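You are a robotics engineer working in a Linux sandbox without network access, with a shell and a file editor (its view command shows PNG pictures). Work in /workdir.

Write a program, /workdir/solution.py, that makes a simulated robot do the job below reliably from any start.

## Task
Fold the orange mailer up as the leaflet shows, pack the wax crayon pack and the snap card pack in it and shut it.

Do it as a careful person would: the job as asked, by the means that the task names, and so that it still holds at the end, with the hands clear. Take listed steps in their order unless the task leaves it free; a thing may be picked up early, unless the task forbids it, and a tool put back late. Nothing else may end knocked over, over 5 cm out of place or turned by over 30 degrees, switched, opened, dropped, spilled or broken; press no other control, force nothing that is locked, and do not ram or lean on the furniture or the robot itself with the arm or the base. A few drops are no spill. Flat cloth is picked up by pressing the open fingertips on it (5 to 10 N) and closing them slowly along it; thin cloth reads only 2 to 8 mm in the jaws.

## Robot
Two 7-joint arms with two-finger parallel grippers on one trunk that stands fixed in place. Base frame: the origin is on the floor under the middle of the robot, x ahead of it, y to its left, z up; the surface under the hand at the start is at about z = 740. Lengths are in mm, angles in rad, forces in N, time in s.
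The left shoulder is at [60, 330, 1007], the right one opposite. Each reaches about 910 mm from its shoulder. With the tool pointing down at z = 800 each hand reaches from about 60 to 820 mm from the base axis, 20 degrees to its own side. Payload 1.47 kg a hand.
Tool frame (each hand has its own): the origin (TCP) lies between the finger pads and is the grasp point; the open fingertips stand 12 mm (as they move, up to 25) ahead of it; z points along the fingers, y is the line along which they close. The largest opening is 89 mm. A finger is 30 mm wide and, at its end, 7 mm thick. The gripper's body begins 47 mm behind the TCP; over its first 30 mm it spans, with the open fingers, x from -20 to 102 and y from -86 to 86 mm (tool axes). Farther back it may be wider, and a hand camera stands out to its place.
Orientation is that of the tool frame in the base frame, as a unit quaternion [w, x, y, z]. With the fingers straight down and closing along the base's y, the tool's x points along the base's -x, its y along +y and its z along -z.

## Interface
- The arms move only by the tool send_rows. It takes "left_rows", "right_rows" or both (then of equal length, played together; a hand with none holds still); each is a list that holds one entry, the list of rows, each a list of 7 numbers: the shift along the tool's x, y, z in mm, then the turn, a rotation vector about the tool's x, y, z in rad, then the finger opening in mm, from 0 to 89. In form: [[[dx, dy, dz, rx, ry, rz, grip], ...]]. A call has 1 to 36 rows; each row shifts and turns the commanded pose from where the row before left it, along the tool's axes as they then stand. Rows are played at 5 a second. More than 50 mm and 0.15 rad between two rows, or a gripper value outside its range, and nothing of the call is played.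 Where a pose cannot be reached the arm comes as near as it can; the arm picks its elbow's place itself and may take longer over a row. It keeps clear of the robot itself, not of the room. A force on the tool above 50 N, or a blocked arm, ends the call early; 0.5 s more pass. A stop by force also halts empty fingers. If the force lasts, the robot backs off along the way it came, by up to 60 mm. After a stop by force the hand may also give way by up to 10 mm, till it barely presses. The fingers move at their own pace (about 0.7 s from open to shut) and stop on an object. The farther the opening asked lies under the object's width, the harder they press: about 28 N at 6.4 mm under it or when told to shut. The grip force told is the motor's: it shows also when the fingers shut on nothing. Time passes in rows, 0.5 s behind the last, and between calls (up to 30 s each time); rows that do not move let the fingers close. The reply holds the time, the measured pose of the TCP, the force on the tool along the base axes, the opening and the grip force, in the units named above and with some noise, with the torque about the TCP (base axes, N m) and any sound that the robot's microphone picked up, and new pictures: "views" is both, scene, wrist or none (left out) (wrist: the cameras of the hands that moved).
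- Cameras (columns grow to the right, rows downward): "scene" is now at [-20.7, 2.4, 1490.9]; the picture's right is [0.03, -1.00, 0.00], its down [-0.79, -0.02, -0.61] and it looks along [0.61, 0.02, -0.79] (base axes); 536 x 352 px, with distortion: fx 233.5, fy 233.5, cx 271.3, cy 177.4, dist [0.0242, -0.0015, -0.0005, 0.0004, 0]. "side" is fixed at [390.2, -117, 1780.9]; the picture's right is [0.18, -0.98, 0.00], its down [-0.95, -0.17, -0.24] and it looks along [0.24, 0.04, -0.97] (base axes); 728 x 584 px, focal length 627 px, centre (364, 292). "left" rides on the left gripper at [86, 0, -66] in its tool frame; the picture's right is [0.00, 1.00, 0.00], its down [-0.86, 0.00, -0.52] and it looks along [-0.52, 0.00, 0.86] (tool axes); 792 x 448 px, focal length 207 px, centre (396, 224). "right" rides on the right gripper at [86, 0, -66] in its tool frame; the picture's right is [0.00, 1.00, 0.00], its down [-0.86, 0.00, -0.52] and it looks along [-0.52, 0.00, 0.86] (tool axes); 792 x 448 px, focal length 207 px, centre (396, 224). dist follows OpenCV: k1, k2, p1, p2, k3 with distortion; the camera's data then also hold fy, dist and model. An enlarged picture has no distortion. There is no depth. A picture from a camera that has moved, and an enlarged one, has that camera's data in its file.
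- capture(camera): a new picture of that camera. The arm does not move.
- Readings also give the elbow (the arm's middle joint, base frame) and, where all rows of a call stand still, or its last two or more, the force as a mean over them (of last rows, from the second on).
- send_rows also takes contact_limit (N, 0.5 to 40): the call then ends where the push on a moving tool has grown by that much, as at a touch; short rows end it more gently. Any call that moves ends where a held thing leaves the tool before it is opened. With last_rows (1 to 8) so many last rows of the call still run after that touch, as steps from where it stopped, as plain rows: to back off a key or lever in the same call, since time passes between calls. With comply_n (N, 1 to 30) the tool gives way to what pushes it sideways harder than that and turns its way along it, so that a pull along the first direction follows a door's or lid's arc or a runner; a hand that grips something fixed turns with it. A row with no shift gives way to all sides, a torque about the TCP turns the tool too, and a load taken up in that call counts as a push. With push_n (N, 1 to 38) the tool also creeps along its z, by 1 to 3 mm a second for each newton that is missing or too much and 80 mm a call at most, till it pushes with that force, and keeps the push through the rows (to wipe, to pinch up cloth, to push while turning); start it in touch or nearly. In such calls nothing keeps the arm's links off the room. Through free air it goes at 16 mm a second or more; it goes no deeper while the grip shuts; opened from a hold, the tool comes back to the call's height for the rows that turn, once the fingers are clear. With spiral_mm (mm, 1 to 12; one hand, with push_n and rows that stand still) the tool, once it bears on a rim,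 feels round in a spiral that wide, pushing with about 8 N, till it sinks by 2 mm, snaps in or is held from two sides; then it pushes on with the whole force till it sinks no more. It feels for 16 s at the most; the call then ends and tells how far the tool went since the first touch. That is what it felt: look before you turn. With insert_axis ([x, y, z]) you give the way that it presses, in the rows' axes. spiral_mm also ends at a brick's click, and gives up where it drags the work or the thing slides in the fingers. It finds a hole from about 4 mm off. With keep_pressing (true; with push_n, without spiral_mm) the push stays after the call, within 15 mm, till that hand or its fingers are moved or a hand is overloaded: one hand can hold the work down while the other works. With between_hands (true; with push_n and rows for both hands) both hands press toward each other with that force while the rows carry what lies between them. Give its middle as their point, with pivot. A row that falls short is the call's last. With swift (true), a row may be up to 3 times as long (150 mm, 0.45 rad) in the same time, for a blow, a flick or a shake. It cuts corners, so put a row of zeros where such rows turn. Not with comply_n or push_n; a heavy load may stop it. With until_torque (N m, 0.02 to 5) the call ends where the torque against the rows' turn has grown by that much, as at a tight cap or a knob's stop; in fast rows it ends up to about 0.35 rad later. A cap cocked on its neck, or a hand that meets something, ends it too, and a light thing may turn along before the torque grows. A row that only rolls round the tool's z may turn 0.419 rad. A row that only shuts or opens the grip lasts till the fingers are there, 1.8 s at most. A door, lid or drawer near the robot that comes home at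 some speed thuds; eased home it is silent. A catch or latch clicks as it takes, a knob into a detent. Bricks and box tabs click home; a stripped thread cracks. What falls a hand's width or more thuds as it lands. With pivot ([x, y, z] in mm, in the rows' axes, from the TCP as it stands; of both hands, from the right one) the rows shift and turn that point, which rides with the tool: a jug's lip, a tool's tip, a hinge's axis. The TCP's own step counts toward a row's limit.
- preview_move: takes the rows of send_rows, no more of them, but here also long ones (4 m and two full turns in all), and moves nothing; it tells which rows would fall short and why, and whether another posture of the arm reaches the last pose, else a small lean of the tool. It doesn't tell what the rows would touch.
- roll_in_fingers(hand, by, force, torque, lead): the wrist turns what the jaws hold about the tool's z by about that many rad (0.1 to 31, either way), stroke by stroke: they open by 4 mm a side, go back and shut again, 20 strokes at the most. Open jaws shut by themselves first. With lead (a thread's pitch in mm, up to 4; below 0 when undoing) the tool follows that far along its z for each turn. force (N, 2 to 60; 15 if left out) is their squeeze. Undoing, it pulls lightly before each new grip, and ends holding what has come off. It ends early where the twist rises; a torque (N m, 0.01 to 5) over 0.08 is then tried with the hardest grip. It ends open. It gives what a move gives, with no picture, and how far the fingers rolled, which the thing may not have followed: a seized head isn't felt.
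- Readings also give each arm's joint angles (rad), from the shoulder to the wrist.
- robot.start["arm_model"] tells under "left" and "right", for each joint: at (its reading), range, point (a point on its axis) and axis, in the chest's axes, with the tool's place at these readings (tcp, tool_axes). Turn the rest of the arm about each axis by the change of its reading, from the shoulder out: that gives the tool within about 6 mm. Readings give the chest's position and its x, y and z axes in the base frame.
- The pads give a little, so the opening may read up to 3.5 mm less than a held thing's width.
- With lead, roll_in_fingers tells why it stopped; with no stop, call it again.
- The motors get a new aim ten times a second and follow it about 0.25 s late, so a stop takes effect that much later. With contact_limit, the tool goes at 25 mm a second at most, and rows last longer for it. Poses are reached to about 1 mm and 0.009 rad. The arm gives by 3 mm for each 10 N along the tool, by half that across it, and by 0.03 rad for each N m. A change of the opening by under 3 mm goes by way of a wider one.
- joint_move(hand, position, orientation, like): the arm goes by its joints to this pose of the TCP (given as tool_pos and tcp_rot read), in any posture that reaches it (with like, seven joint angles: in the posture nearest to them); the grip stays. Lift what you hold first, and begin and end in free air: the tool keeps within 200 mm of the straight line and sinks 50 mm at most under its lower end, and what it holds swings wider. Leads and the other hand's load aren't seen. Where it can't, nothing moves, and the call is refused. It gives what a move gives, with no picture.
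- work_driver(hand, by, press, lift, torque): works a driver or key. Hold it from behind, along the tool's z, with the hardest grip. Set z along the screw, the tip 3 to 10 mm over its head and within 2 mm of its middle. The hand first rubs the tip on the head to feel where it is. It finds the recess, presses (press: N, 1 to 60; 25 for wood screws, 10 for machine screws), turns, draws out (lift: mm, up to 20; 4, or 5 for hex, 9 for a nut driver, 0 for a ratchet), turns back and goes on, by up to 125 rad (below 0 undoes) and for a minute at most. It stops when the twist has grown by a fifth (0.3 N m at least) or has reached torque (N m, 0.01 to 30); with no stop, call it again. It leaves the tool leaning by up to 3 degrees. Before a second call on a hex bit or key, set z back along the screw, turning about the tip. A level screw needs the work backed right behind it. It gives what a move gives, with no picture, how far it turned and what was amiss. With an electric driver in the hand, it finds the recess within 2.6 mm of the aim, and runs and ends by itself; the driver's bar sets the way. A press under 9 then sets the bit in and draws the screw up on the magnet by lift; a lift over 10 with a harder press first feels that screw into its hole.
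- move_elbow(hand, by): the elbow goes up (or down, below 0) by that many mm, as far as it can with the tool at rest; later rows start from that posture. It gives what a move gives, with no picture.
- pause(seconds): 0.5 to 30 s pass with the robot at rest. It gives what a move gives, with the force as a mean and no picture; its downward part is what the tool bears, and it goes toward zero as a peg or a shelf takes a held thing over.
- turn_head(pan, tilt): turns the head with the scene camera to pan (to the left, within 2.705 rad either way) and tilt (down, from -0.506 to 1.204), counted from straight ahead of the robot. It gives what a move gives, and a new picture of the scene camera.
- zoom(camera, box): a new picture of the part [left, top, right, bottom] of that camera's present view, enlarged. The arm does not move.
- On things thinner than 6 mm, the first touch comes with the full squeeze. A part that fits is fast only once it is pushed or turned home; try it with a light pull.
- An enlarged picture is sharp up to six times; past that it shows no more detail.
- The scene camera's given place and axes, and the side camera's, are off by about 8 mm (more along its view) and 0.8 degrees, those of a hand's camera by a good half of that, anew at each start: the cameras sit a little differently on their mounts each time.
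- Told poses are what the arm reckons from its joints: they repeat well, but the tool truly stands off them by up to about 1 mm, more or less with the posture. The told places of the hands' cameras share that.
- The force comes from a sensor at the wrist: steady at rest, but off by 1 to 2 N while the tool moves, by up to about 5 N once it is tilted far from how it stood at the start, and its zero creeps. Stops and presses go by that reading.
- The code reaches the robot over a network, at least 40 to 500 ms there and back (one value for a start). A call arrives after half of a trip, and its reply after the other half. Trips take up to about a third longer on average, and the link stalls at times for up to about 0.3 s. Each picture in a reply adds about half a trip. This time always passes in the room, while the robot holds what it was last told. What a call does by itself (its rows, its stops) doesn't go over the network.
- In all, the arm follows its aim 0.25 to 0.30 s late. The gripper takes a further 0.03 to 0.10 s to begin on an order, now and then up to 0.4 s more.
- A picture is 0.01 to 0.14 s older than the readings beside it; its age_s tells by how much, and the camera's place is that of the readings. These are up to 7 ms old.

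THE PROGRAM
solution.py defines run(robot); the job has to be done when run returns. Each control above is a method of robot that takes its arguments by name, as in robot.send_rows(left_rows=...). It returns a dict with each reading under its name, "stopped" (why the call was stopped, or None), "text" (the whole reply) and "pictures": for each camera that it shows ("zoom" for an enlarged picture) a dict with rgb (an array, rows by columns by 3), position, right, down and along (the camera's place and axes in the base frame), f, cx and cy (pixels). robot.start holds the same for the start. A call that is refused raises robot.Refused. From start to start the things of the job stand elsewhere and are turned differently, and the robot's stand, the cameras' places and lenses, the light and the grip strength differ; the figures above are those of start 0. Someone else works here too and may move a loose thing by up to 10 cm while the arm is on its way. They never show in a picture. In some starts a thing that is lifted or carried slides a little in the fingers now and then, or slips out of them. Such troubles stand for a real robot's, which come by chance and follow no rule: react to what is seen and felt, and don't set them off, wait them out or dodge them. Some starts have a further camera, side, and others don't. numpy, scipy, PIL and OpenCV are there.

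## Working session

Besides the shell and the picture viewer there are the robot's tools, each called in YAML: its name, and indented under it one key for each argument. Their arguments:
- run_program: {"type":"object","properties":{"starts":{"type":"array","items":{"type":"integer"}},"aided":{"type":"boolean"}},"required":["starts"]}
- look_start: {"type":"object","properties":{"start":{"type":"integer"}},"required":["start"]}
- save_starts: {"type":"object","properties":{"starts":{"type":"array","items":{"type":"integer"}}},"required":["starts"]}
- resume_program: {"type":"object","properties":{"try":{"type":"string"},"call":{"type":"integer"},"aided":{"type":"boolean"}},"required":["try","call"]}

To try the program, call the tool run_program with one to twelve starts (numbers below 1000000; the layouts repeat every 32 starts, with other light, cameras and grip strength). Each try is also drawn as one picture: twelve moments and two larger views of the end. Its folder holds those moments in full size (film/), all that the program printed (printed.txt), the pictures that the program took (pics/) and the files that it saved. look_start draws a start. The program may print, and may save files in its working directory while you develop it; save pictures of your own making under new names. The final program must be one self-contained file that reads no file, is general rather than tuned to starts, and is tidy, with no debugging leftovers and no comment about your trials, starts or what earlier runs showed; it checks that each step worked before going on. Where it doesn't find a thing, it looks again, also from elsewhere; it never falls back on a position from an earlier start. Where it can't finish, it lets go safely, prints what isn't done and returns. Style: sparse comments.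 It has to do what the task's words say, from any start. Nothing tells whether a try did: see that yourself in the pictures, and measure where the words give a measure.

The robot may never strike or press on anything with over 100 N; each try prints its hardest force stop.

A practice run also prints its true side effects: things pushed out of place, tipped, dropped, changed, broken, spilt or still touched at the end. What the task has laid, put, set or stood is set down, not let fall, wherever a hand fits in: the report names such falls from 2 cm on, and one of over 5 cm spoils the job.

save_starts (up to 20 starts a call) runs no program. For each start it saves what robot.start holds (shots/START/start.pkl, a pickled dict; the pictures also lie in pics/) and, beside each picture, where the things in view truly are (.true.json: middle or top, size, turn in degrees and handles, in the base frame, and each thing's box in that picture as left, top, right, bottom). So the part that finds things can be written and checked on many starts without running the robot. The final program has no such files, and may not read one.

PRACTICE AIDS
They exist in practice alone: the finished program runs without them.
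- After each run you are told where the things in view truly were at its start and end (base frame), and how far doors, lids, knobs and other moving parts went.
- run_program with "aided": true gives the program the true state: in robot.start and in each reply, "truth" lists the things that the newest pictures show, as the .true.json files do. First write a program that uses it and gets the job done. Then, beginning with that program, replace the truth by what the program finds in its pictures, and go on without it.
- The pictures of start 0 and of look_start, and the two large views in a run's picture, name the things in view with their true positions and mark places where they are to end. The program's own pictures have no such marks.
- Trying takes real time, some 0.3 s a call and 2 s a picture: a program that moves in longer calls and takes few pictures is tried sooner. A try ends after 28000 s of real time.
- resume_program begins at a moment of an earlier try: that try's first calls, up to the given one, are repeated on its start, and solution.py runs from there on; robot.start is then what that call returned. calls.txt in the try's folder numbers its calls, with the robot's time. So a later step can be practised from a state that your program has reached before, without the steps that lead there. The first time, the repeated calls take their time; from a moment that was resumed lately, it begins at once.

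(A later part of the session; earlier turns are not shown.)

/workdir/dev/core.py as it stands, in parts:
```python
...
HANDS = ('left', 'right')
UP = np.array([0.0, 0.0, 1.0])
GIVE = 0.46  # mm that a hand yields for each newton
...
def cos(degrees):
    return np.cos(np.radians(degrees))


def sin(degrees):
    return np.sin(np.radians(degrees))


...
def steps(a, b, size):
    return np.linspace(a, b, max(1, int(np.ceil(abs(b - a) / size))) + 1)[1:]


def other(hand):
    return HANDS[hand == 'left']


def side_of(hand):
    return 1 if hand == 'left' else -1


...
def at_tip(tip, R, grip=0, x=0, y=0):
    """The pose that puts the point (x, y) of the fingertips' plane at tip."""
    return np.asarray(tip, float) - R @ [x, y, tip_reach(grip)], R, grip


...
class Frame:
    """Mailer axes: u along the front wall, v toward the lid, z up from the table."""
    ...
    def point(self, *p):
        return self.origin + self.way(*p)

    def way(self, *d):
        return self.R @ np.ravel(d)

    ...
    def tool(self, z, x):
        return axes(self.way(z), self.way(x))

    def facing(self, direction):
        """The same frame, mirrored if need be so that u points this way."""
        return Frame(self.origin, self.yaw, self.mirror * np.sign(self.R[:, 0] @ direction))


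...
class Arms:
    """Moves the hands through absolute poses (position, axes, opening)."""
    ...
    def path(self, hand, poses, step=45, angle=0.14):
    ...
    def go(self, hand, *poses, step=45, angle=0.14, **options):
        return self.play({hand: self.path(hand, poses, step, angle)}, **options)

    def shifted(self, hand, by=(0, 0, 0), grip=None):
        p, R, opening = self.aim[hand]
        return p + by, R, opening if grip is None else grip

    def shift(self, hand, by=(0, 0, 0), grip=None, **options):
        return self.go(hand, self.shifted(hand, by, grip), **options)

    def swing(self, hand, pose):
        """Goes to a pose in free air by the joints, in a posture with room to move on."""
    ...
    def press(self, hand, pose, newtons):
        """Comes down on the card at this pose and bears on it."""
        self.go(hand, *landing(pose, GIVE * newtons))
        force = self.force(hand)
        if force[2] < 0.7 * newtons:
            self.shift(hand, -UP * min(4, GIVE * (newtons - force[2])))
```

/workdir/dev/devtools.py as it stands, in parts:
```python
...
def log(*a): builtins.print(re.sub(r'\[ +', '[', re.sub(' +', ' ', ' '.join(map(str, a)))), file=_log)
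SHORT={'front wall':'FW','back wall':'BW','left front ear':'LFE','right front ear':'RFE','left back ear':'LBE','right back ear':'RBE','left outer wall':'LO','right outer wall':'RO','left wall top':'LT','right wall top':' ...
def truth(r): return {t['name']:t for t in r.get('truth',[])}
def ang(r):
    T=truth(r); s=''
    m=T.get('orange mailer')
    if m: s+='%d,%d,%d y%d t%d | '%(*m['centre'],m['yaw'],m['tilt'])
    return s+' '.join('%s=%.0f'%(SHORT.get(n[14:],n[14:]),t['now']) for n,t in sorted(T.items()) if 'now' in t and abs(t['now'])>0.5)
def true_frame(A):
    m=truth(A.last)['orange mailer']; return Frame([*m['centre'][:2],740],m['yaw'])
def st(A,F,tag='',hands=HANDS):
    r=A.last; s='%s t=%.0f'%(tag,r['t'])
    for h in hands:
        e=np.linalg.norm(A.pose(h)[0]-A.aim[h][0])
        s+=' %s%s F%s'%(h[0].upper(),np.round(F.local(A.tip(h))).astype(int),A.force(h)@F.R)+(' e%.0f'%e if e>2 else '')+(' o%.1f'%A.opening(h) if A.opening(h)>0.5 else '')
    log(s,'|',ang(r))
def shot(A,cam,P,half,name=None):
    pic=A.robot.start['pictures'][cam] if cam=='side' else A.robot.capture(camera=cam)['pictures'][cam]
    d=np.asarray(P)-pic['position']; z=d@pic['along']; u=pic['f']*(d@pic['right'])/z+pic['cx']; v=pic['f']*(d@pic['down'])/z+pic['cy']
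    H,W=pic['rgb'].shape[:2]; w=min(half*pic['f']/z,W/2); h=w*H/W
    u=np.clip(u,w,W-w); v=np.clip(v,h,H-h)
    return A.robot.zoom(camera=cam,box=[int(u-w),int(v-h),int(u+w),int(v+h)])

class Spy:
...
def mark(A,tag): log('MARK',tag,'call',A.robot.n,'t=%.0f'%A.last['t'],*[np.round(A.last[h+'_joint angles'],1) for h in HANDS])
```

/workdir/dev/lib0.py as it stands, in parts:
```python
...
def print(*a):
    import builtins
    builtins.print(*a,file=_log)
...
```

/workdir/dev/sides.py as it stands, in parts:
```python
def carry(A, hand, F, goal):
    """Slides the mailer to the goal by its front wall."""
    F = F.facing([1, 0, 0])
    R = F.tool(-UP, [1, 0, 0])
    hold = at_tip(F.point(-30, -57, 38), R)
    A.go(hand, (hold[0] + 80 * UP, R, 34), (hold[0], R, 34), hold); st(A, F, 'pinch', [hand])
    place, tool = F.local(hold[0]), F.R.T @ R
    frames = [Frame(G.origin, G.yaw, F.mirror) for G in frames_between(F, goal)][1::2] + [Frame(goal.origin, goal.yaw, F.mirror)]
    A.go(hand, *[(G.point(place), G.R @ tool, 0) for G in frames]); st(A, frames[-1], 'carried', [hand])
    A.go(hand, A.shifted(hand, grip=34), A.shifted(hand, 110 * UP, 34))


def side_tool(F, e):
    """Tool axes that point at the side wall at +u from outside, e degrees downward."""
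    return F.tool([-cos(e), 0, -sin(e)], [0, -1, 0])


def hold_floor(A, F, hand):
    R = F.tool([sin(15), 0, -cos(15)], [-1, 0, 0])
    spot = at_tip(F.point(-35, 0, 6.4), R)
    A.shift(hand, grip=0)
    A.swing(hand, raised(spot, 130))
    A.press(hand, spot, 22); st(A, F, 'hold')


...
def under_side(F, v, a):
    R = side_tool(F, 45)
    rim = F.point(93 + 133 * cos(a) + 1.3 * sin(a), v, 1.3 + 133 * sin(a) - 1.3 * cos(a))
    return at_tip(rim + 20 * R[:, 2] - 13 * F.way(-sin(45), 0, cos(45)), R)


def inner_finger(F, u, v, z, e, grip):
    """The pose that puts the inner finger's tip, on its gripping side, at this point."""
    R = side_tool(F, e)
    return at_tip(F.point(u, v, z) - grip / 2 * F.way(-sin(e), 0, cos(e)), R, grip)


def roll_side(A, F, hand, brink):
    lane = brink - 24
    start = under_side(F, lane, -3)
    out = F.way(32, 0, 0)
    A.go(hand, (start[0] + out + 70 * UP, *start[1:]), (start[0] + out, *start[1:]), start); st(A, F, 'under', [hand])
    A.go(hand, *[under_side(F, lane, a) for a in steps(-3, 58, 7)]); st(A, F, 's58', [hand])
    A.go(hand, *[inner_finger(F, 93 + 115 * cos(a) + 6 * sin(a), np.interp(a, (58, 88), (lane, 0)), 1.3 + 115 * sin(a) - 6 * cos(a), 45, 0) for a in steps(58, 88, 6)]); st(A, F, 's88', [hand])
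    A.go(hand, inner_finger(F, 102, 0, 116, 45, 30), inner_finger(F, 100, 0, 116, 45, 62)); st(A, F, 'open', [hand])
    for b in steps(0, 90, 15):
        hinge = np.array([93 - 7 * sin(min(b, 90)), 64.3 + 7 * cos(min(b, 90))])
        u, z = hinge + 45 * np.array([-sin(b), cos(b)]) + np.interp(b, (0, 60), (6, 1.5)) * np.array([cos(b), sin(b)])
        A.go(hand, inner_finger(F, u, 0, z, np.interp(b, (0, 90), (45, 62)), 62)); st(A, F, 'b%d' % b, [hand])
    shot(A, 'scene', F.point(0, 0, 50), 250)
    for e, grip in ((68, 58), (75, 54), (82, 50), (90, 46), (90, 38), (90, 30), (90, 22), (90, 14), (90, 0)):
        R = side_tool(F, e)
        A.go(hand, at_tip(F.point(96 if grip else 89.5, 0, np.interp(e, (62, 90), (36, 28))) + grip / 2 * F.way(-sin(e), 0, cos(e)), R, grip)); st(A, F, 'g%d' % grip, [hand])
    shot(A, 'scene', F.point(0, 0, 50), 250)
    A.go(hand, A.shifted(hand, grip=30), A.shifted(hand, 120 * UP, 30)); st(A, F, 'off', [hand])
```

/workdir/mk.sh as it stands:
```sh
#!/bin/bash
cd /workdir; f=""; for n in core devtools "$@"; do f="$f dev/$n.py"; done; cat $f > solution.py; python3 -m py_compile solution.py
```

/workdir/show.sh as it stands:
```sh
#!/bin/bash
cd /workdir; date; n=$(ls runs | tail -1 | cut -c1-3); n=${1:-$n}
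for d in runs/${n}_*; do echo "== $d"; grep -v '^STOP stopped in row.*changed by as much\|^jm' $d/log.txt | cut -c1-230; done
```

```bash
cd /workdir; tail -4 runs/025_start0/calls.txt; cat > dev/e13.py <<'E'

def run(robot):
    A = Arms(Spy(robot)); t0 = time.time(); edge = 348
    for h in HANDS: A.aim[h] = (*A.aim[h][:2], 0)
    carry(A, 'right', true_frame(A).facing([0,-1,0]), Frame([edge + 15, 0, 740], -90))
    mark(A, 'carried')
    h = 'left'
    F = true_frame(A).facing([0, side_of(h), 0])
    hold_floor(A, F, other(h))
    mark(A, 'hold')
    roll_side(A, F, h, edge - F.origin[0])
    log(time.time() - t0)
E
python3 - <<'E'
s=open('/workdir/dev/sides.py').read()
s=s.replace("    F = F.facing([1, 0, 0])\n    R = F.tool(-UP, [1, 0, 0])\n    hold = at_tip(F.point(-30, -57, 38), R)","    R = F.tool(-UP, [1, 0, 0])\n    hold = at_tip(F.point(-30, -57, 38), R)")
open('/workdir/dev/sides.py','w').write(s)
E
./mk.sh cage walls sides e13
```

```text
82 205.3 s send_rows
83 207.7 s send_rows
84 208.1 s capture
85 208.7 s zoom
```

resume_program:
  try: "025_start0"
  call: 83
  aided: true

```text
start 0: the program ran to its end; ended at 257 s after 30 calls; force stops 0; side effects: gift mailer is still touched; picture: runs/026_start0/film.png
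truly, at the start (base frame, mm): orange mailer middle [547.0, 40.0, 741.0], turned -108.0 degrees; wax crayon pack middle [614.0, 295.0, 749.0], turned 163.0 degrees; orange mailer inside top [551.0, 39.0, 743.0], turned -108.0 degrees; snap card pack middle [696.0, -403.0, 749.0], turned 177.0 degrees; orange mailer right inner wall middle [486.0, -144.0, 741.0], turned to 0.0 degrees (shut 90.0, open 0.0); orange mailer right wall top middle [497.0, -112.0, 741.0], turned to 0.0 degrees (shut 90.0, open 0.0); orange mailer right outer wall middle [508.0, -79.0, 741.0], turned to -0.0 degrees (shut 90.0, open 0.0); orange mailer right front ear middle [429.0, -42.0, 741.0], turned to -0.0 degrees (shut 90.0, open 0.0); orange mailer right back ear middle [593.0, -96.0, 741.0], turned to 0.0 degrees (shut 90.0, open 0.0); orange mailer left front ear middle [501.0, 176.0, 741.0], turned to -0.0 degrees (shut 90.0, open 0.0); orange mailer front wall middle [464.0, 68.0, 741.0], turned to 0.0 degrees (shut 90.0, open 0.0); orange mailer left outer wall middle [586.0, 159.0, 741.0], turned to -0.0 degrees (shut 90.0, open 0.0); orange mailer left wall top middle [597.0, 192.0, 741.0], turned to 0.0 degrees (shut 90.0, open 0.0); orange mailer right lid wing middle [680.0, -115.0, 741.0], turned to 0.0 degrees (shut 90.0, open 0.0); orange mailer left inner wall middle [608.0, 224.0, 741.0], turned to 0.0 degrees (shut 90.0, open 0.0); orange mailer back wall middle [631.0, 12.0, 741.0], turned to -0.0 degrees (shut 90.0, open 0.0)
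truly, at the end (base frame, mm): orange mailer middle [368.0, 1.0, 741.0], turned -91.0 degrees; wax crayon pack middle [614.0, 295.0, 749.0], turned 163.0 degrees; orange mailer inside top [372.0, 1.0, 743.0], turned -91.0 degrees; snap card pack middle [696.0, -403.0, 749.0], turned 177.0 degrees; orange mailer right front ear middle [334.0, -88.0, 772.0], turned to 90.7 degrees (shut 90.0, open 0.0); orange mailer right back ear middle [402.0, -90.0, 775.0], turned to 88.2 degrees (shut 90.0, open 0.0); orange mailer front wall middle [311.0, 2.0, 773.0], turned to 89.1 degrees (shut 90.0, open 0.0); orange mailer back wall middle [429.0, 0.0, 773.0], turned to 81.8 degrees (shut 90.0, open 0.0); orange mailer right outer wall middle [365.0, -124.0, 742.0], turned to 0.6 degrees (shut 90.0, open 0.0); orange mailer left inner wall middle [370.0, 105.0, 810.0], turned to 65.3 degrees (shut 90.0, open 0.0); orange mailer right wall top middle [365.0, -159.0, 742.0], turned to 0.0 degrees (shut 90.0, open 0.0); orange mailer left wall top middle [371.0, 133.0, 794.0], turned to 39.8 degrees (shut 90.0, open 0.0); orange mailer lid middle [479.0, -1.0, 834.0], turned to -48.3 degrees (shut 90.0, open 0.0); orange mailer left front ear middle [338.0, 92.0, 772.0], turned to 89.5 degrees (shut 90.0, open 0.0); orange mailer left back ear middle [406.0, 91.0, 775.0], turned to 87.3 degrees (shut 90.0, open 0.0); orange mailer right lid wing middle [477.0, -107.0, 835.0], turned to 1.1 degrees (shut 90.0, open 0.0)
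truly, parts that move: orange mailer right inner wall turns from 90 (shut) to 0 (open) degrees: 0 at the start, 0 to 0 on the way, -0 at the end; orange mailer right wall top turns from 90 (shut) to 0 (open) degrees: 0 at the start, 0 to 0 on the way, 0 at the end; orange mailer right outer wall turns from 90 (shut) to 0 (open) degrees: -0 at the start, -0.8 to 0.6 on the way, 0.6 at the end; orange mailer right front ear turns from 90 (shut) to 0 (open) degrees: -0 at the start, -25.3 to 158.2 on the way, 90.7 at the end; orange mailer right back ear turns from 90 (shut) to 0 (open) degrees: 0 at the start, -68 to 154.3 on the way, 88.2 at the end; orange mailer left front ear turns from 90 (shut) to 0 (open) degrees: -0 at the start, -25.3 to 161.5 on the way, 89.5 at the end; orange mailer front wall turns from 90 (shut) to 0 (open) degrees: 0 at the start, 0 to 92.3 on the way, 89.1 at the end; orange mailer left outer wall turns from 90 (shut) to 0 (open) degrees: -0 at the start, -0 to 90.5 on the way, 90.3 at the end
```

```bash
cd /workdir; ./show.sh
```

```text
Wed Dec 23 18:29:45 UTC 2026
== runs/026_start0
pinch t=211 R[-30 -57 38] F[0.3 -0.3 -0.1] o2.9 | 459,2,742 y-90 t0 | BW=77 FW=89 LBE=87 LFE=92 lid=-48 RBE=88 RFE=91
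carried t=213 R[-30 -56 39] F[0.4 -0. -0.4] o2.9 | 364,0,742 y-90 t1 | BW=77 FW=89 LBE=87 LFE=92 lid=-48 RBE=88 RFE=91
MARK carried call 3 t=215 [-0. 0.2 -0.2 2.3 1. 1.2 2.3] [0.6 -0.1 0.3 2.3 0. 0.9 2.5]
hold t=222 L[211 117 134] F[-0.9 0.7 0.4] R[-34 1 6] F[-5.5 -6.7 24. ] e10 | 364,0,741 y-90 t0 | BW=77 FW=89 LBE=87 LFE=92 lid=-48 RBE=88 RFE=91 RW=1
MARK hold call 6 t=222 [-0. 0.2 -0.2 2.3 1. 1.2 2.3] [0.7 0.2 0.1 2.5 0.6 0.3 1.7]
under t=224 L[220 -40 -31] F[-0.7 0.2 0.3] | 364,1,741 y-90 t0 | BW=77 FW=89 LBE=87 LFE=92 lid=-48 RBE=88 RFE=91
s58 t=227 L[159 -41 90] F[-0.2 0.5 0.1] | 365,1,741 y-90 t0 | BW=77 FW=89 LBE=87 LFE=92 LI=8 LO=53 LT=8 lid=-48 RBE=88 RFE=91
s88 t=229 L[103 0 117] F[0.3 -0.2 0.1] | 365,1,741 y-90 t0 | BW=77 FW=89 LBE=88 LFE=92 LI=5 LO=84 LT=6 RBE=88 RFE=91
open t=230 L[122 0 95] F[0.1 0.3 0.6] o61.7 | 365,1,741 y-90 t0 | BW=77 FW=89 LBE=88 LFE=92 LI=4 LO=86 LT=5 RBE=88 RFE=91
b15 t=232 L[107 0 96] F[0.2 1.2 0.3] o61.7 | 365,1,741 y-90 t0 | BW=77 FW=89 LBE=90 LFE=92 LI=7 LO=90 LT=8 RBE=88 RFE=91
b30 t=233 L[94 0 93] F[1.3 0.7 0.7] o61.7 | 365,1,741 y-90 t0 | BW=77 FW=89 LBE=90 LFE=92 LI=13 LO=90 LT=17 RBE=88 RFE=91
b45 t=234 L[83 0 85] F[1.4 0.8 0.9] o61.7 | 365,1,741 y-90 t0 | BW=77 FW=89 LBE=92 LFE=92 LI=14 LO=90 LT=31 RBE=88 RFE=91
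b60 t=235 L[75 0 75] F[1.2 0.9 1.3] o61.9 | 365,1,741 y-90 t0 | BW=77 FW=89 LBE=93 LFE=92 LI=14 LO=90 LT=47 RBE=88 RFE=91
b75 t=236 L[70 0 65] F[1. 0.5 1.8] o61.9 | 365,1,741 y-90 t0 | BW=78 FW=89 LBE=95 LFE=92 LI=14 LO=90 LT=61 RBE=88 RFE=91
b90 t=237 L[68 0 53] F[0.2 0.9 2.3] o61.9 | 365,1,741 y-90 t0 | BW=78 FW=89 LBE=96 LFE=92 LI=25 LO=90 LT=66 RBE=88 RFE=91
g58 t=240 L[69 0 47] F[-0.8 -0.5 2.5] o58.3 | 365,1,741 y-90 t0 | BW=78 FW=89 LBE=98 LFE=92 LI=31 LO=90 LT=71 RBE=88 RFE=91
g54 t=243 L[70 0 40] F[1.6 2.1 0.8] o53.3 | 368,1,741 y-92 t0 | BW=80 FW=89 LBE=95 LFE=93 LI=44 LO=90 LT=72 RBE=88 RFE=91 RO=1
g50 t=244 L[71 0 36] F[0.8 0.2 2.9] e2 o48.7 | 368,1,741 y-92 t0 | BW=80 FW=89 LBE=96 LFE=93 LI=54 LO=90 LT=70 RBE=88 RFE=91 RO=1
g46 t=246 L[74 0 30] F[1.4 0.8 3. ] e2 o44.4 | 368,1,741 y-92 t0 | BW=80 FW=89 LBE=95 LFE=93 LI=67 LO=90 LT=69 RBE=88 RFE=91 RO=1
g38 t=247 L[77 0 29] F[1.1 1.2 0. ] o38.4 | 368,1,741 y-92 t0 | BW=80 FW=89 LBE=94 LFE=93 LI=74 LO=90 LT=68 RBE=88 RFE=91 RO=1
g30 t=249 L[82 0 29] F[2.8 0.7 0.8] o28.1 | 368,1,741 y-92 t0 | BW=80 FW=89 LBE=93 LFE=93 LI=87 LO=90 LT=67 RBE=88 RFE=91 RO=1
g22 t=250 L[85 0 29] F[2.3 1. 0.2] o21.1 | 368,1,741 y-91 t0 | BW=81 FW=89 LBE=92 LFE=93 LI=97 LO=90 LT=66 RBE=88 RFE=91 RO=1
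g14 t=252 L[89 0 29] F[1.4 -1.3 2.2] o14.4 | 368,1,741 y-91 t0 | BW=81 FW=89 LBE=90 LFE=90 LI=109 LO=90 LT=64 RBE=88 RFE=91 RO=1
g0 t=254 L[91 0 29] F[4.6 -4.4 5.2] o9.6 | 368,1,741 y-91 t0 | BW=81 FW=89 LBE=90 LFE=90 LI=116 LO=90 LT=63 RBE=88 RFE=91 RO=1
off t=257 L[90 0 149] F[-0.7 0.6 0. ] o30.0 | 368,1,741 y-91 t0 | BW=82 FW=89 LBE=87 LFE=90 LI=65 LT=40 lid=-48 RBE=88 RFE=91 RO=1
118.5841543674469
```

```bash
cd /workdir; python3 - <<'E'
s=open('dev/core.py').read()
s=s[:s.index("        force = self.force(hand)\n        if force[2] < 0.7")]+'''        for _ in range(2):
            force = self.force(hand)
            self.shift(hand, np.clip([*0.25 * force[:2], GIVE * (force[2] - newtons)], -4, 4))
'''
open('dev/core.py','w').write(s)
s=open('dev/sides.py').read()
s=s[:s.index("def roll_side")]+'''def nudge_back_wall(A, F, hand):
    """Sweeps the lid forward from behind, which brings the back wall upright."""
    R = side_tool(F, 35)
    A.go(hand, *[at_tip(F.point(p), R) for p in ((175, 120, 130), (175, 235, 135), (55, 235, 135), (55, 190, 135))])
    A.go(hand, at_tip(F.point(55, 115, 150), R), step=15); st(A, F, 'nudged', [hand])
    A.go(hand, at_tip(F.point(55, 215, 135), R), step=15); st(A, F, 'left', [hand])
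    A.go(hand, *[at_tip(F.point(p), R) for p in ((55, 235, 135), (175, 235, 135), (230, 60, 110))])


def roll_side(A, F, hand, brink):
    lane = brink - 24
    start = under_side(F, lane, -3)
    out = F.way(32, 0, 0)
    A.go(hand, (start[0] + out + 70 * UP, *start[1:]), (start[0] + out, *start[1:]), start,
         *[under_side(F, lane, a) for a in steps(-3, 58, 7)],
         *[inner_finger(F, 93 + 115 * cos(a) + 6 * sin(a), np.interp(a, (58, 88), (lane, 0)), 1.3 + 115 * sin(a) - 6 * cos(a), 45, 0) for a in steps(58, 88, 6)],
         inner_finger(F, 108, 0, 112, 45, 0), inner_finger(F, 112, 0, 108, 45, 25), inner_finger(F, 108, 0, 106, 45, 48)); st(A, F, 'open', [hand])
    poses = []
    for b in steps(0, 90, 10):
        hinge = np.array([93 - 7 * sin(b), 64.3 + 7 * cos(b)])
        u, z = hinge + np.interp(b, (0, 90), (36, 26)) * np.array([-sin(b), cos(b)]) + np.interp(b, (0, 60), (6, 1.5)) * np.array([cos(b), sin(b)])
        poses.append(inner_finger(F, u, 0, z, np.interp(b, (0, 90), (45, 62)), 48))
    A.go(hand, *poses); st(A, F, 'b90', [hand])

    def astride(e, grip, z, u=96):
        return at_tip(F.point(u, 0, z) + grip / 2 * F.way(-sin(e), 0, cos(e)), side_tool(F, e), grip)
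    A.go(hand, astride(66, 48, 39, 99), astride(72, 48, 36, 98)); st(A, F, 'e72', [hand])
    A.go(hand, astride(78, 42, 32), astride(84, 42, 27), astride(90, 36, 22)); st(A, F, 'e90', [hand])
    A.go(hand, astride(90, 30, 20), astride(90, 24, 18), astride(90, 18, 16)); st(A, F, 'g18', [hand])
    A.go(hand, astride(90, 13, 16, 95.5)); st(A, F, 'g13', [hand])
    A.go(hand, astride(90, 0, 15, 89.5)); st(A, F, 'g0', [hand])
    A.shift(hand, -4 * UP); st(A, F, 'down', [hand])
    shot(A, 'scene', F.point(0, 0, 50), 250)
    A.go(hand, A.shifted(hand, grip=30), A.shifted(hand, 120 * UP, 30)); st(A, F, 'off', [hand])
'''
open('dev/sides.py','w').write(s)
E
cat > dev/e13.py <<'E'

def run(robot):
    A = Arms(Spy(robot)); t0 = time.time(); edge = 348
    A.aim['left'] = (*A.aim['left'][:2], 0)
    h = 'left'
    F = true_frame(A).facing([0, side_of(h), 0])
    hold_floor(A, F, other(h))
    nudge_back_wall(A, F, h)
    mark(A, 'hold')
    roll_side(A, F, h, edge - F.origin[0])
    log(time.time() - t0)
E
./mk.sh cage walls sides e13
```

```text
(no output)
```

resume_program:
  try: "026_start0"
  call: 86
  aided: true

```text
start 0: the program ran to its end; ended at 257 s after 20 calls; force stops 0; side effects: gift mailer is still touched; picture: runs/027_start0/film.png
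truly, at the start (base frame, mm): orange mailer middle [547.0, 40.0, 741.0], turned -108.0 degrees; wax crayon pack middle [614.0, 295.0, 749.0], turned 163.0 degrees; orange mailer inside top [551.0, 39.0, 743.0], turned -108.0 degrees; snap card pack middle [696.0, -403.0, 749.0], turned 177.0 degrees; orange mailer right inner wall middle [486.0, -144.0, 741.0], turned to 0.0 degrees (shut 90.0, open 0.0); orange mailer right wall top middle [497.0, -112.0, 741.0], turned to 0.0 degrees (shut 90.0, open 0.0); orange mailer right outer wall middle [508.0, -79.0, 741.0], turned to -0.0 degrees (shut 90.0, open 0.0); orange mailer right front ear middle [429.0, -42.0, 741.0], turned to -0.0 degrees (shut 90.0, open 0.0); orange mailer right back ear middle [593.0, -96.0, 741.0], turned to 0.0 degrees (shut 90.0, open 0.0); orange mailer left front ear middle [501.0, 176.0, 741.0], turned to -0.0 degrees (shut 90.0, open 0.0); orange mailer front wall middle [464.0, 68.0, 741.0], turned to 0.0 degrees (shut 90.0, open 0.0); orange mailer left outer wall middle [586.0, 159.0, 741.0], turned to -0.0 degrees (shut 90.0, open 0.0); orange mailer left wall top middle [597.0, 192.0, 741.0], turned to 0.0 degrees (shut 90.0, open 0.0); orange mailer right lid wing middle [680.0, -115.0, 741.0], turned to 0.0 degrees (shut 90.0, open 0.0); orange mailer left inner wall middle [608.0, 224.0, 741.0], turned to 0.0 degrees (shut 90.0, open 0.0); orange mailer back wall middle [631.0, 12.0, 741.0], turned to -0.0 degrees (shut 90.0, open 0.0)
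truly, at the end (base frame, mm): orange mailer middle [365.0, 1.0, 741.0], turned -90.0 degrees; wax crayon pack middle [614.0, 295.0, 749.0], turned 163.0 degrees; orange mailer inside top [369.0, 1.0, 743.0], turned -90.0 degrees; snap card pack middle [696.0, -403.0, 749.0], turned 177.0 degrees; orange mailer right front ear middle [333.0, -89.0, 772.0], turned to 90.7 degrees (shut 90.0, open 0.0); orange mailer right back ear middle [397.0, -90.0, 773.0], turned to 88.2 degrees (shut 90.0, open 0.0); orange mailer back wall middle [423.0, 1.0, 773.0], turned to 87.6 degrees (shut 90.0, open 0.0); orange mailer front wall middle [308.0, 1.0, 773.0], turned to 89.2 degrees (shut 90.0, open 0.0); orange mailer right outer wall middle [364.0, -124.0, 742.0], turned to 0.1 degrees (shut 90.0, open 0.0); orange mailer left wall top middle [365.0, 91.0, 805.0], turned to 79.3 degrees (shut 90.0, open 0.0); orange mailer left lid wing middle [464.0, 106.0, 843.0], turned to 0.0 degrees (shut 90.0, open 0.0); orange mailer right wall top middle [364.0, -159.0, 742.0], turned to 0.0 degrees (shut 90.0, open 0.0); orange mailer left inner wall middle [365.0, 87.0, 775.0], turned to 100.0 degrees (shut 90.0, open 0.0); orange mailer left outer wall middle [365.0, 94.0, 773.0], turned to 89.6 degrees (shut 90.0, open 0.0); orange mailer left front ear middle [333.0, 91.0, 772.0], turned to 89.5 degrees (shut 90.0, open 0.0); orange mailer left back ear middle [398.0, 91.0, 773.0], turned to 89.5 degrees (shut 90.0, open 0.0)
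truly, parts that move: orange mailer right inner wall turns from 90 (shut) to 0 (open) degrees: 0 at the start, 0 to 0 on the way, -0 at the end; orange mailer right wall top turns from 90 (shut) to 0 (open) degrees: 0 at the start, 0 to 0 on the way, 0 at the end; orange mailer right outer wall turns from 90 (shut) to 0 (open) degrees: -0 at the start, -0 to 0.1 on the way, 0.1 at the end; orange mailer right front ear turns from 90 (shut) to 0 (open) degrees: -0 at the start, -0 to 90.7 on the way, 90.7 at the end; orange mailer right back ear turns from 90 (shut) to 0 (open) degrees: 0 at the start, 0 to 88.2 on the way, 88.2 at the end; orange mailer left front ear turns from 90 (shut) to 0 (open) degrees: -0 at the start, -0 to 92.6 on the way, 89.5 at the end; orange mailer front wall turns from 90 (shut) to 0 (open) degrees: 0 at the start, 0 to 89.4 on the way, 89.2 at the end; orange mailer left outer wall turns from 90 (shut) to 0 (open) degrees: -0 at the start, -0 to 90.4 on the way, 89.6 at the end
```

```bash
cd /workdir; ./show.sh
```

```text
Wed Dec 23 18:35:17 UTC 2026
== runs/027_start0
hold t=224 L[211 117 134] F[-0.5 0.5 0.5] R[-34 1 7] F[-2.1 -3.4 21.1] e11 | 364,0,741 y-90 t0 | BW=77 FW=89 LBE=87 LFE=92 lid=-48 RBE=88 RFE=91 RW=1
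nudged t=230 L[56 115 150] F[-0.7 1.4 0.2] | 364,1,741 y-90 t0 | BW=92 FW=89 LBE=87 LFE=92 lid=-25 RBE=88 RFE=91 RW=1
left t=233 L[55 215 136] F[-0.4 0.5 0.1] | 364,1,741 y-90 t0 | BW=88 FW=89 LBE=87 LFE=92 lid=-43 RBE=88 RFE=91 RW=1
MARK hold call 9 t=236 [-0. 0.1 -0.2 2.5 1. 1.2 2.2] [0.7 0.2 0.1 2.6 0.6 0.3 1.7]
open t=241 L[124 0 89] F[-0.2 0.1 0.5] o47.5 | 365,1,741 y-90 t0 | BW=88 FW=89 LBE=89 LFE=92 LI=4 LO=82 LT=5 RBE=88 RFE=91
b90 t=244 L[80 0 55] F[-0.3 0.8 2.2] o47.5 | 365,1,741 y-90 t0 | BW=88 FW=89 LBE=89 LFE=92 LI=11 LO=88 LT=80 RBE=88 RFE=91
e72 t=246 L[75 0 44] F[-0.1 -0.1 1.7] o47.5 | 365,1,741 y-90 t0 | BW=88 FW=89 LBE=90 LFE=92 LI=10 LO=90 LT=99 RBE=88 RFE=91
e90 t=248 L[77 1 23] F[-1.5 0.7 1.3] o36.5 | 365,1,741 y-90 t0 | BW=88 FW=89 LBE=90 LFE=92 LI=46 LO=90 LT=99 RBE=88 RFE=91
g18 t=250 L[84 1 21] F[-2. -2.6 12.4] e6 o23.3 | 365,1,741 y-90 t0 | BW=88 FW=89 LBE=89 LFE=89 LI=66 LO=89 LT=96 RBE=88 RFE=91
g13 t=251 L[85 1 21] F[-4. -3. 12.9] e6 o21.6 | 365,1,741 y-90 t0 | BW=88 FW=89 LBE=89 LFE=89 LI=74 LO=89 LT=90 RBE=88 RFE=91
g0 t=252 L[85 1 21] F[-3.7 -1.7 12.9] e8 o21.1 | 365,1,741 y-90 t0 | BW=88 FW=89 LBE=89 LFE=89 LI=75 LO=89 LT=89 RBE=88 RFE=91
down t=253 L[86 1 21] F[-1.5 -9.6 29. ] e11 o21.1 | 365,1,741 y-90 t0 | BW=88 FW=89 LBE=89 LFE=89 LI=76 LO=89 LT=89 RBE=88 RFE=91
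off t=257 L[90 0 131] F[0.1 0.5 0.1] o29.5 | 365,1,741 y-90 t0 | BW=88 FW=89 LBE=90 LFE=90 LI=100 LO=90 LT=79 RBE=88 RFE=91
106.20503497123718
```

```bash
cd /workdir; ls runs/027_start0/pics runs/027_start0/film; tail -8 runs/027_start0/calls.txt; cat runs/027_start0/printed.txt | tail; python3 -c "
import sys; sys.path.insert(0,'dev')
from util import *
i=cv2.imread('runs/027_start0/film.png'); z=cv2.imread(sorted(glob.glob('runs/027_start0/pics/*zoom.png'))[-1]); print(z.shape)
a=i[600:]; z=cv2.resize(z,(int(z.shape[1]*400/z.shape[0]),400)); cv2.imwrite('tmp/a.png',np.hstack([a,z]))"
```

```text
runs/027_start0/film:
00_205s.png
01_205s.png
02_216s.png
03_216s.png
04_230s.png
05_230s.png
06_244s.png
07_244s.png
08_254s.png
09_254s.png
10_257s.png
11_257s.png

runs/027_start0/pics:
138_scene.json
138_scene.png
139_zoom.json
139_zoom.png
99 248.0 s send_rows
100 249.7 s send_rows
101 250.8 s send_rows
102 251.9 s send_rows
103 253.2 s send_rows
104 253.6 s capture
105 254.2 s zoom
106 257.3 s send_rows
(351, 536, 3)
```

View /workdir/tmp/a.png

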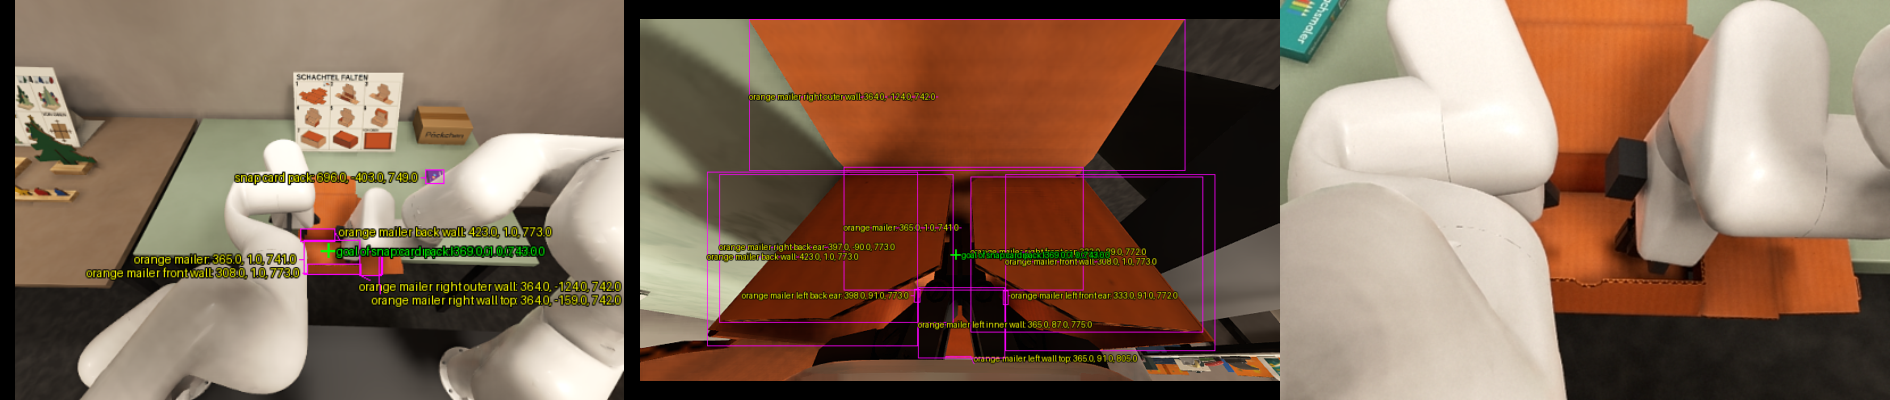

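```bash
cd /workdir; cat > dev/e13.py <<'E'

def run(robot):
    A = Arms(Spy(robot)); t0 = time.time(); edge = 348
    hand = h = 'left'
    A.aim[h] = (*A.aim[h][:2], 48)
    F = true_frame(A).facing([0, side_of(h), 0])
    def astride(e, grip, z, u=96):
        return at_tip(F.point(u, 0, z) + grip / 2 * F.way(-sin(e), 0, cos(e)), side_tool(F, e), grip)
    st(A, F, 'start', [hand])
    A.go(hand, astride(78, 42, 33), astride(84, 42, 30), astride(90, 36, 28)); st(A, F, 'e90', [hand])
    for g in (30, 24, 18, 13):
        A.go(hand, astride(90, g, 28)); st(A, F, 'g%d' % g, [hand]); log(A.last['text'][:200].replace('\n',' / '))
    A.go(hand, astride(90, 0, 28, 89.5)); st(A, F, 'g0', [hand]); log(A.last['text'][:1200].replace('\n',' / ')); log(list(A.last))
    for i in range(3):
        A.shift(hand, -3 * UP); st(A, F, 'down', [hand])
    A.shift(hand, 9 * UP); st(A, F, 'up', [hand])
    A.shift(hand, grip=40); st(A, F, 'open', [hand])
    A.shift(hand, 120 * UP); st(A, F, 'off', [hand])
    log(truth(A.last))
E
./mk.sh cage walls sides e13
```

```text
(no output)
```

resume_program:
  try: "027_start0"
  call: 98
  aided: true

```text
start 0: the program ran to its end; ended at 263 s after 12 calls; force stops 0; side effects: gift mailer is still touched; picture: runs/028_start0/film.png
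truly, at the start (base frame, mm): orange mailer middle [547.0, 40.0, 741.0], turned -108.0 degrees; wax crayon pack middle [614.0, 295.0, 749.0], turned 163.0 degrees; orange mailer inside top [551.0, 39.0, 743.0], turned -108.0 degrees; snap card pack middle [696.0, -403.0, 749.0], turned 177.0 degrees; orange mailer right inner wall middle [486.0, -144.0, 741.0], turned to 0.0 degrees (shut 90.0, open 0.0); orange mailer right wall top middle [497.0, -112.0, 741.0], turned to 0.0 degrees (shut 90.0, open 0.0); orange mailer right outer wall middle [508.0, -79.0, 741.0], turned to -0.0 degrees (shut 90.0, open 0.0); orange mailer right front ear middle [429.0, -42.0, 741.0], turned to -0.0 degrees (shut 90.0, open 0.0); orange mailer right back ear middle [593.0, -96.0, 741.0], turned to 0.0 degrees (shut 90.0, open 0.0); orange mailer left front ear middle [501.0, 176.0, 741.0], turned to -0.0 degrees (shut 90.0, open 0.0); orange mailer front wall middle [464.0, 68.0, 741.0], turned to 0.0 degrees (shut 90.0, open 0.0); orange mailer left outer wall middle [586.0, 159.0, 741.0], turned to -0.0 degrees (shut 90.0, open 0.0); orange mailer left wall top middle [597.0, 192.0, 741.0], turned to 0.0 degrees (shut 90.0, open 0.0); orange mailer right lid wing middle [680.0, -115.0, 741.0], turned to 0.0 degrees (shut 90.0, open 0.0); orange mailer left inner wall middle [608.0, 224.0, 741.0], turned to 0.0 degrees (shut 90.0, open 0.0); orange mailer back wall middle [631.0, 12.0, 741.0], turned to -0.0 degrees (shut 90.0, open 0.0)
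truly, at the end (base frame, mm): orange mailer middle [365.0, 1.0, 741.0], turned -90.0 degrees; wax crayon pack middle [614.0, 295.0, 749.0], turned 163.0 degrees; orange mailer inside top [369.0, 1.0, 743.0], turned -90.0 degrees; snap card pack middle [696.0, -403.0, 749.0], turned 177.0 degrees; orange mailer right front ear middle [333.0, -88.0, 772.0], turned to 90.7 degrees (shut 90.0, open 0.0); orange mailer right back ear middle [397.0, -89.0, 773.0], turned to 88.2 degrees (shut 90.0, open 0.0); orange mailer back wall middle [423.0, 1.0, 773.0], turned to 87.6 degrees (shut 90.0, open 0.0); orange mailer front wall middle [308.0, 2.0, 773.0], turned to 89.2 degrees (shut 90.0, open 0.0); orange mailer right outer wall middle [364.0, -124.0, 741.0], turned to 0.1 degrees (shut 90.0, open 0.0); orange mailer left inner wall middle [365.0, 105.0, 812.0], turned to 43.8 degrees (shut 90.0, open 0.0); orange mailer right wall top middle [364.0, -158.0, 742.0], turned to 0.0 degrees (shut 90.0, open 0.0); orange mailer left lid wing middle [464.0, 106.0, 843.0], turned to 0.0 degrees (shut 90.0, open 0.0); orange mailer left wall top middle [366.0, 133.0, 794.0], turned to 57.0 degrees (shut 90.0, open 0.0); orange mailer lid middle [464.0, 1.0, 843.0], turned to -43.6 degrees (shut 90.0, open 0.0); orange mailer left front ear middle [334.0, 92.0, 772.0], turned to 89.0 degrees (shut 90.0, open 0.0); orange mailer left back ear middle [398.0, 92.0, 773.0], turned to 87.3 degrees (shut 90.0, open 0.0)
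truly, parts that move: orange mailer right inner wall turns from 90 (shut) to 0 (open) degrees: 0 at the start, 0 to 0 on the way, -0 at the end; orange mailer right wall top turns from 90 (shut) to 0 (open) degrees: 0 at the start, 0 to 0 on the way, 0 at the end; orange mailer right outer wall turns from 90 (shut) to 0 (open) degrees: -0 at the start, -0 to 0.1 on the way, 0.1 at the end; orange mailer right front ear turns from 90 (shut) to 0 (open) degrees: -0 at the start, -0 to 90.7 on the way, 90.7 at the end; orange mailer right back ear turns from 90 (shut) to 0 (open) degrees: 0 at the start, 0 to 88.2 on the way, 88.2 at the end; orange mailer left front ear turns from 90 (shut) to 0 (open) degrees: -0 at the start, -0 to 92.6 on the way, 89 at the end; orange mailer front wall turns from 90 (shut) to 0 (open) degrees: 0 at the start, 0 to 89.4 on the way, 89.2 at the end; orange mailer left outer wall turns from 90 (shut) to 0 (open) degrees: -0 at the start, -0 to 90.4 on the way, 88.1 at the end
```

```bash
cd /workdir; cut -c1-900 runs/028_start0/log.txt
```

```text
start t=246 L[74 -1 44] F[-0.1 -0.1 1.7] o47.5 | 365,1,741 y-90 t0 | BW=88 FW=89 LBE=90 LFE=92 LI=10 LO=90 LT=99 RBE=88 RFE=91
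e90 t=248 L[77 0 28] F[-0.9 0.7 2.2] o36.5 | 365,1,741 y-90 t0 | BW=88 FW=89 LBE=90 LFE=92 LI=44 LO=90 LT=99 RBE=88 RFE=91
g30 t=250 L[79 0 28] F[-2.7 0.7 0.2] o30.7 | 365,1,741 y-90 t0 | BW=88 FW=89 LBE=90 LFE=91 LI=50 LO=90 LT=99 RBE=88 RFE=91
t: 249.7 / left_tool_pos: [364.7, 80.5, 792.5] / left_tcp_rot: [0.001, 0.003, 1.0, -0.003] / left_contact_force: [0.7, -2.7, 0.2] / left_ft_torque: [-0.02, -0.01, 0.01] / left_opening: 30.7 / left_grasp_force: 0.
g24 t=251 L[83 0 27] F[-2.7 -0.4 -0.2] o24.0 | 365,1,741 y-90 t0 | BW=88 FW=89 LBE=90 LFE=91 LI=59 LO=90 LT=99 RBE=88 RFE=91
t: 251.3 / left_tool_pos: [365.1, 84.2, 792.3] / left_tcp_rot: [-0.004, 0.004, 1.0, -0.003] / left_contact_force: [-0.4, -2.7, -0.2] / left_ft_torque: [-0.03, 0.06, -0.02] / left_opening: 24.0 / left_grasp_force:
g18 t=252 L[85 0 28] F[-5.1 -0. 0.5] e2 o21.1 | 365,1,741 y-90 t0 | BW=88 FW=89 LBE=89 LFE=89 LI=65 LO=89 LT=96 RBE=88 RFE=91
t: 252.4 / left_tool_pos: [365.0, 85.8, 792.8] / left_tcp_rot: [-0.001, 0.004, 1.0, -0.004] / left_contact_force: [0.0, -5.1, 0.5] / left_ft_torque: [-0.13, 0.11, 0.07] / left_opening: 21.1 / left_grasp_force: 13
g13 t=254 L[85 0 28] F[-5.7 0.4 0.6] e4 o19.7 | 365,1,741 y-90 t0 | BW=88 FW=89 LBE=89 LFE=89 LI=74 LO=89 LT=90 RBE=88 RFE=91
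t: 254.0 / left_tool_pos: [365.3, 86.8, 793.1] / left_tcp_rot: [-0.002, 0.003, 1.0, -0.007] / left_contact_force: [0.4, -5.7, 0.6] / left_ft_torque: [-0.44, 0.1, 0.05] / left_opening: 19.7 / left_grasp_force: 23.
g0 t=255 L[86 0 28] F[-5.6 1.1 1.1] e4 o19.7 | 365,1,741 y-90 t0 | BW=88 FW=89 LBE=89 LFE=89 LI=74 LO=89 LT=90 RBE=88 RFE=91
t: 255.1 / left_tool_pos: [365.2, 86.9, 793.1] / left_tcp_rot: [-0.001, 0.003, 1.0, -0.007] / left_contact_force: [1.1, -5.6, 1.1] / left_ft_torque: [-0.42, 0.08, 0.04] / left_opening: 19.7 / left_grasp_force: 22.3 / left_joint angles: [-0.972, -0.904, 1.634, 2.442, 1.157, 1.045, 2.995] / left_elbow: [-28.1, 107.8, 1185.0] / right_tool_pos: [364.7, -40.1, 770.3] / right_tcp_rot: [-0.099, 0.703, -0.699, -0.088] / right_contact_force: [-1.6, 0.1, 18.8] / right_ft_torque: [-0.08, -0.05, -0.01] / right_opening: 0.0 / right_grasp_force: 21.7 / right_joint angles: [0.668, 0.176, 0.094, 2.55, 0.653, 0.276, 1.707] / right_elbow: [138.0, -261.9, 1286.0] / left joints allow a turn about the tool's z of: [6.283, 0.0] / chest position: [-0.2, -0.1, 1007.0] / chest axes: [[1.0, 0.0, 0.0002], [0.0, 1.0, 0.0001], [-0.0002, -0.0001, 1.0]] / head pan, tilt: [0.028, 0.911]
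['stopped', 'text', 't', 'left_tool_pos', 'left_tcp_rot', 'left_contact_force', 'left_ft_torque', 'left_opening', 'left_grasp_force', 'left_joint angles', 'left_elbow', 'right_tool_pos', 'right_tcp_rot', 'right_contact_force', 'right_ft_torque', 'right_opening', 'right_grasp_force', 'right_joint angles', 'right_elbow', "left joints allow a turn about the tool's z of", 'chest position', 'chest axes', 'head pan, tilt', 'truth', 'pictures']
down t=256 L[86 0 28] F[-4.4 -1.7 8.9] e5 o19.7 | 365,1,741 y-90 t0 | BW=88 FW=89 LBE=89 LFE=89 LI=75 LO=89 LT=90 RBE=88 RFE=91
down t=257 L[86 0 28] F[-3.3 -4.9 16.7] e8 o19.7 | 365,1,741 y-90 t0 | BW=88 FW=89 LBE=89 LFE=89 LI=75 LO=89 LT=89 RBE=88 RFE=91
down t=258 L[86 0 28] F[-2.3 -7.9 24.5] e10 o19.2 | 365,1,741 y-90 t0 | BW=88 FW=89 LBE=89 LFE=89 LI=76 LO=89 LT=89 RBE=88 RFE=91
up t=260 L[86 0 28] F[-5. -0.2 3.9] e3 o19.2 | 365,1,741 y-90 t0 | BW=88 FW=89 LBE=89 LFE=89 LI=76 LO=89 LT=88 RBE=88 RFE=91
open t=261 L[86 0 30] F[-0.8 -0.2 0.7] e3 o39.6 | 365,1,741 y-90 t0 | BW=88 FW=89 LBE=89 LFE=89 LI=66 LO=88 LT=84 RBE=88 RFE=91
off t=263 L[90 0 148] F[0.1 0.2 0. ] o39.6 | 365,1,741 y-90 t0 | BW=88 FW=89 LBE=87 LFE=89 LI=44 LT=57 lid=-44 RBE=88 RFE=91
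{'orange mailer': {'name': 'orange mailer', 'centre': [365.0, 1.0, 741.0], 'size': [186.0, 113.0, 3.0], 'yaw': -90.0, 'tilt': 0, 'foot_top_z': [740.0, 743.0]}, 'wax crayon pack': {'name': 'wax crayon pack', 'centre': [614.0, 295.0, 749.0], 'size': [95.0, 52.0, 18.0], 'yaw': 163.0, 'tilt': 0, 'foot_top_z': [740.0, 758.0]}, 'orange mailer inside': {'name': 'orange mailer inside', 'top': [369.0, 1.0, 743.0], 'size': [142.0, 86.0], 'yaw': -90.0}, 'snap card pack': {'name': 'snap card pack', 'centre': [696.0, -403.0, 749.0], 'size': [82.0, 56.0, 19.0], 'yaw': 177.0, 'tilt': 0, 'foot_top_z': [740.0, 759.0]}, 'orange mailer right front ear': {'name': 'orange mailer right front ear', 'centre': [333.0, -88.0, 772.0], 'handles': [[352.0, -88.0, 768.0]], 'moves': 'turns', 'axis': [-0.01, 0.0, 1.0], 'pivot': [308.0, -88.0, 774.0], 'now': 90.7, 'shut_open': [90.0, 0.0]}, 'orange mailer right back ear
```

```bash
cd /workdir; sed -i 's/return F.tool(\[-cos(e), 0, -sin(e)\], \[0, -1, 0\])/return F.tool([-cos(e), 0, -sin(e)], [0, 1, 0])/' dev/sides.py; python3 - <<'E'
s=open('dev/sides.py').read()
s=s[:s.index("    A.go(hand, astride(66, 48, 39, 99)")]+'''    A.go(hand, astride(66, 48, 39, 99), astride(72, 48, 36, 98), astride(78, 42, 32), astride(84, 42, 27), astride(90, 36, 24), astride(90, 30, 22)); st(A, F, 'g30', [hand]); mark(A, 'g30')
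    A.go(hand, astride(90, 30, 24, 93), astride(90, 25, 26, 93), astride(90, 21, 28, 93), astride(90, 17, 30, 93), astride(90, 13, 32, 94), astride(90, 9, 33, 94)); st(A, F, 'g9', [hand])
    A.go(hand, astride(90, 5, 33, 92)); st(A, F, 'g5', [hand]); log(A.last[hand + '_grasp_force'])
    for i in range(4):
        A.shift(hand, -3.5 * UP); st(A, F, 'down', [hand])
    A.go(hand, A.shifted(hand, 9 * UP), A.shifted(hand, 9 * UP, 30)); st(A, F, 'open', [hand])
    A.go(hand, A.shifted(hand, 120 * UP, 30)); st(A, F, 'off', [hand]); mark(A, 'off')
    R = side_tool(F, 90)
    A.go(hand, at_tip(F.point(88, 0, 90), R), at_tip(F.point(88, 0, 72), R)); st(A, F, 'above', [hand])
    for z in (66, 63, 60, 57, 54):
        A.go(hand, at_tip(F.point(88, 0, z), R)); st(A, F, 'top', [hand])
    A.go(hand, A.shifted(hand, 80 * UP)); st(A, F, 'off', [hand])
'''
s=s.replace("np.interp(a, (58, 88), (lane, 0))","np.interp(a, (58, 88), (lane, -15))").replace("inner_finger(F, 108, 0, 112","inner_finger(F, 108, -15, 112").replace("inner_finger(F, 112, 0, 108","inner_finger(F, 112, -15, 108").replace("inner_finger(F, 108, 0, 106","inner_finger(F, 108, -15, 106").replace("inner_finger(F, u, 0, z,","inner_finger(F, u, -15, z,").replace("at_tip(F.point(u, 0, z) + grip","at_tip(F.point(u, -15, z) + grip")
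open('dev/sides.py','w').write(s)
E
cat > dev/e13.py <<'E'

def run(robot):
    A = Arms(Spy(robot)); t0 = time.time(); edge = 348
    A.aim['left'] = (*A.aim['left'][:2], 0)
    h = 'left'
    F = true_frame(A).facing([0, side_of(h), 0])
    A.swing(h, at_tip(F.point(240, -20, 130), side_tool(F, 45)))
    mark(A, 'hold')
    roll_side(A, F, h, edge - F.origin[0])
    log(time.time() - t0)
E
./mk.sh cage walls sides e13
```

```text
(no output)
```

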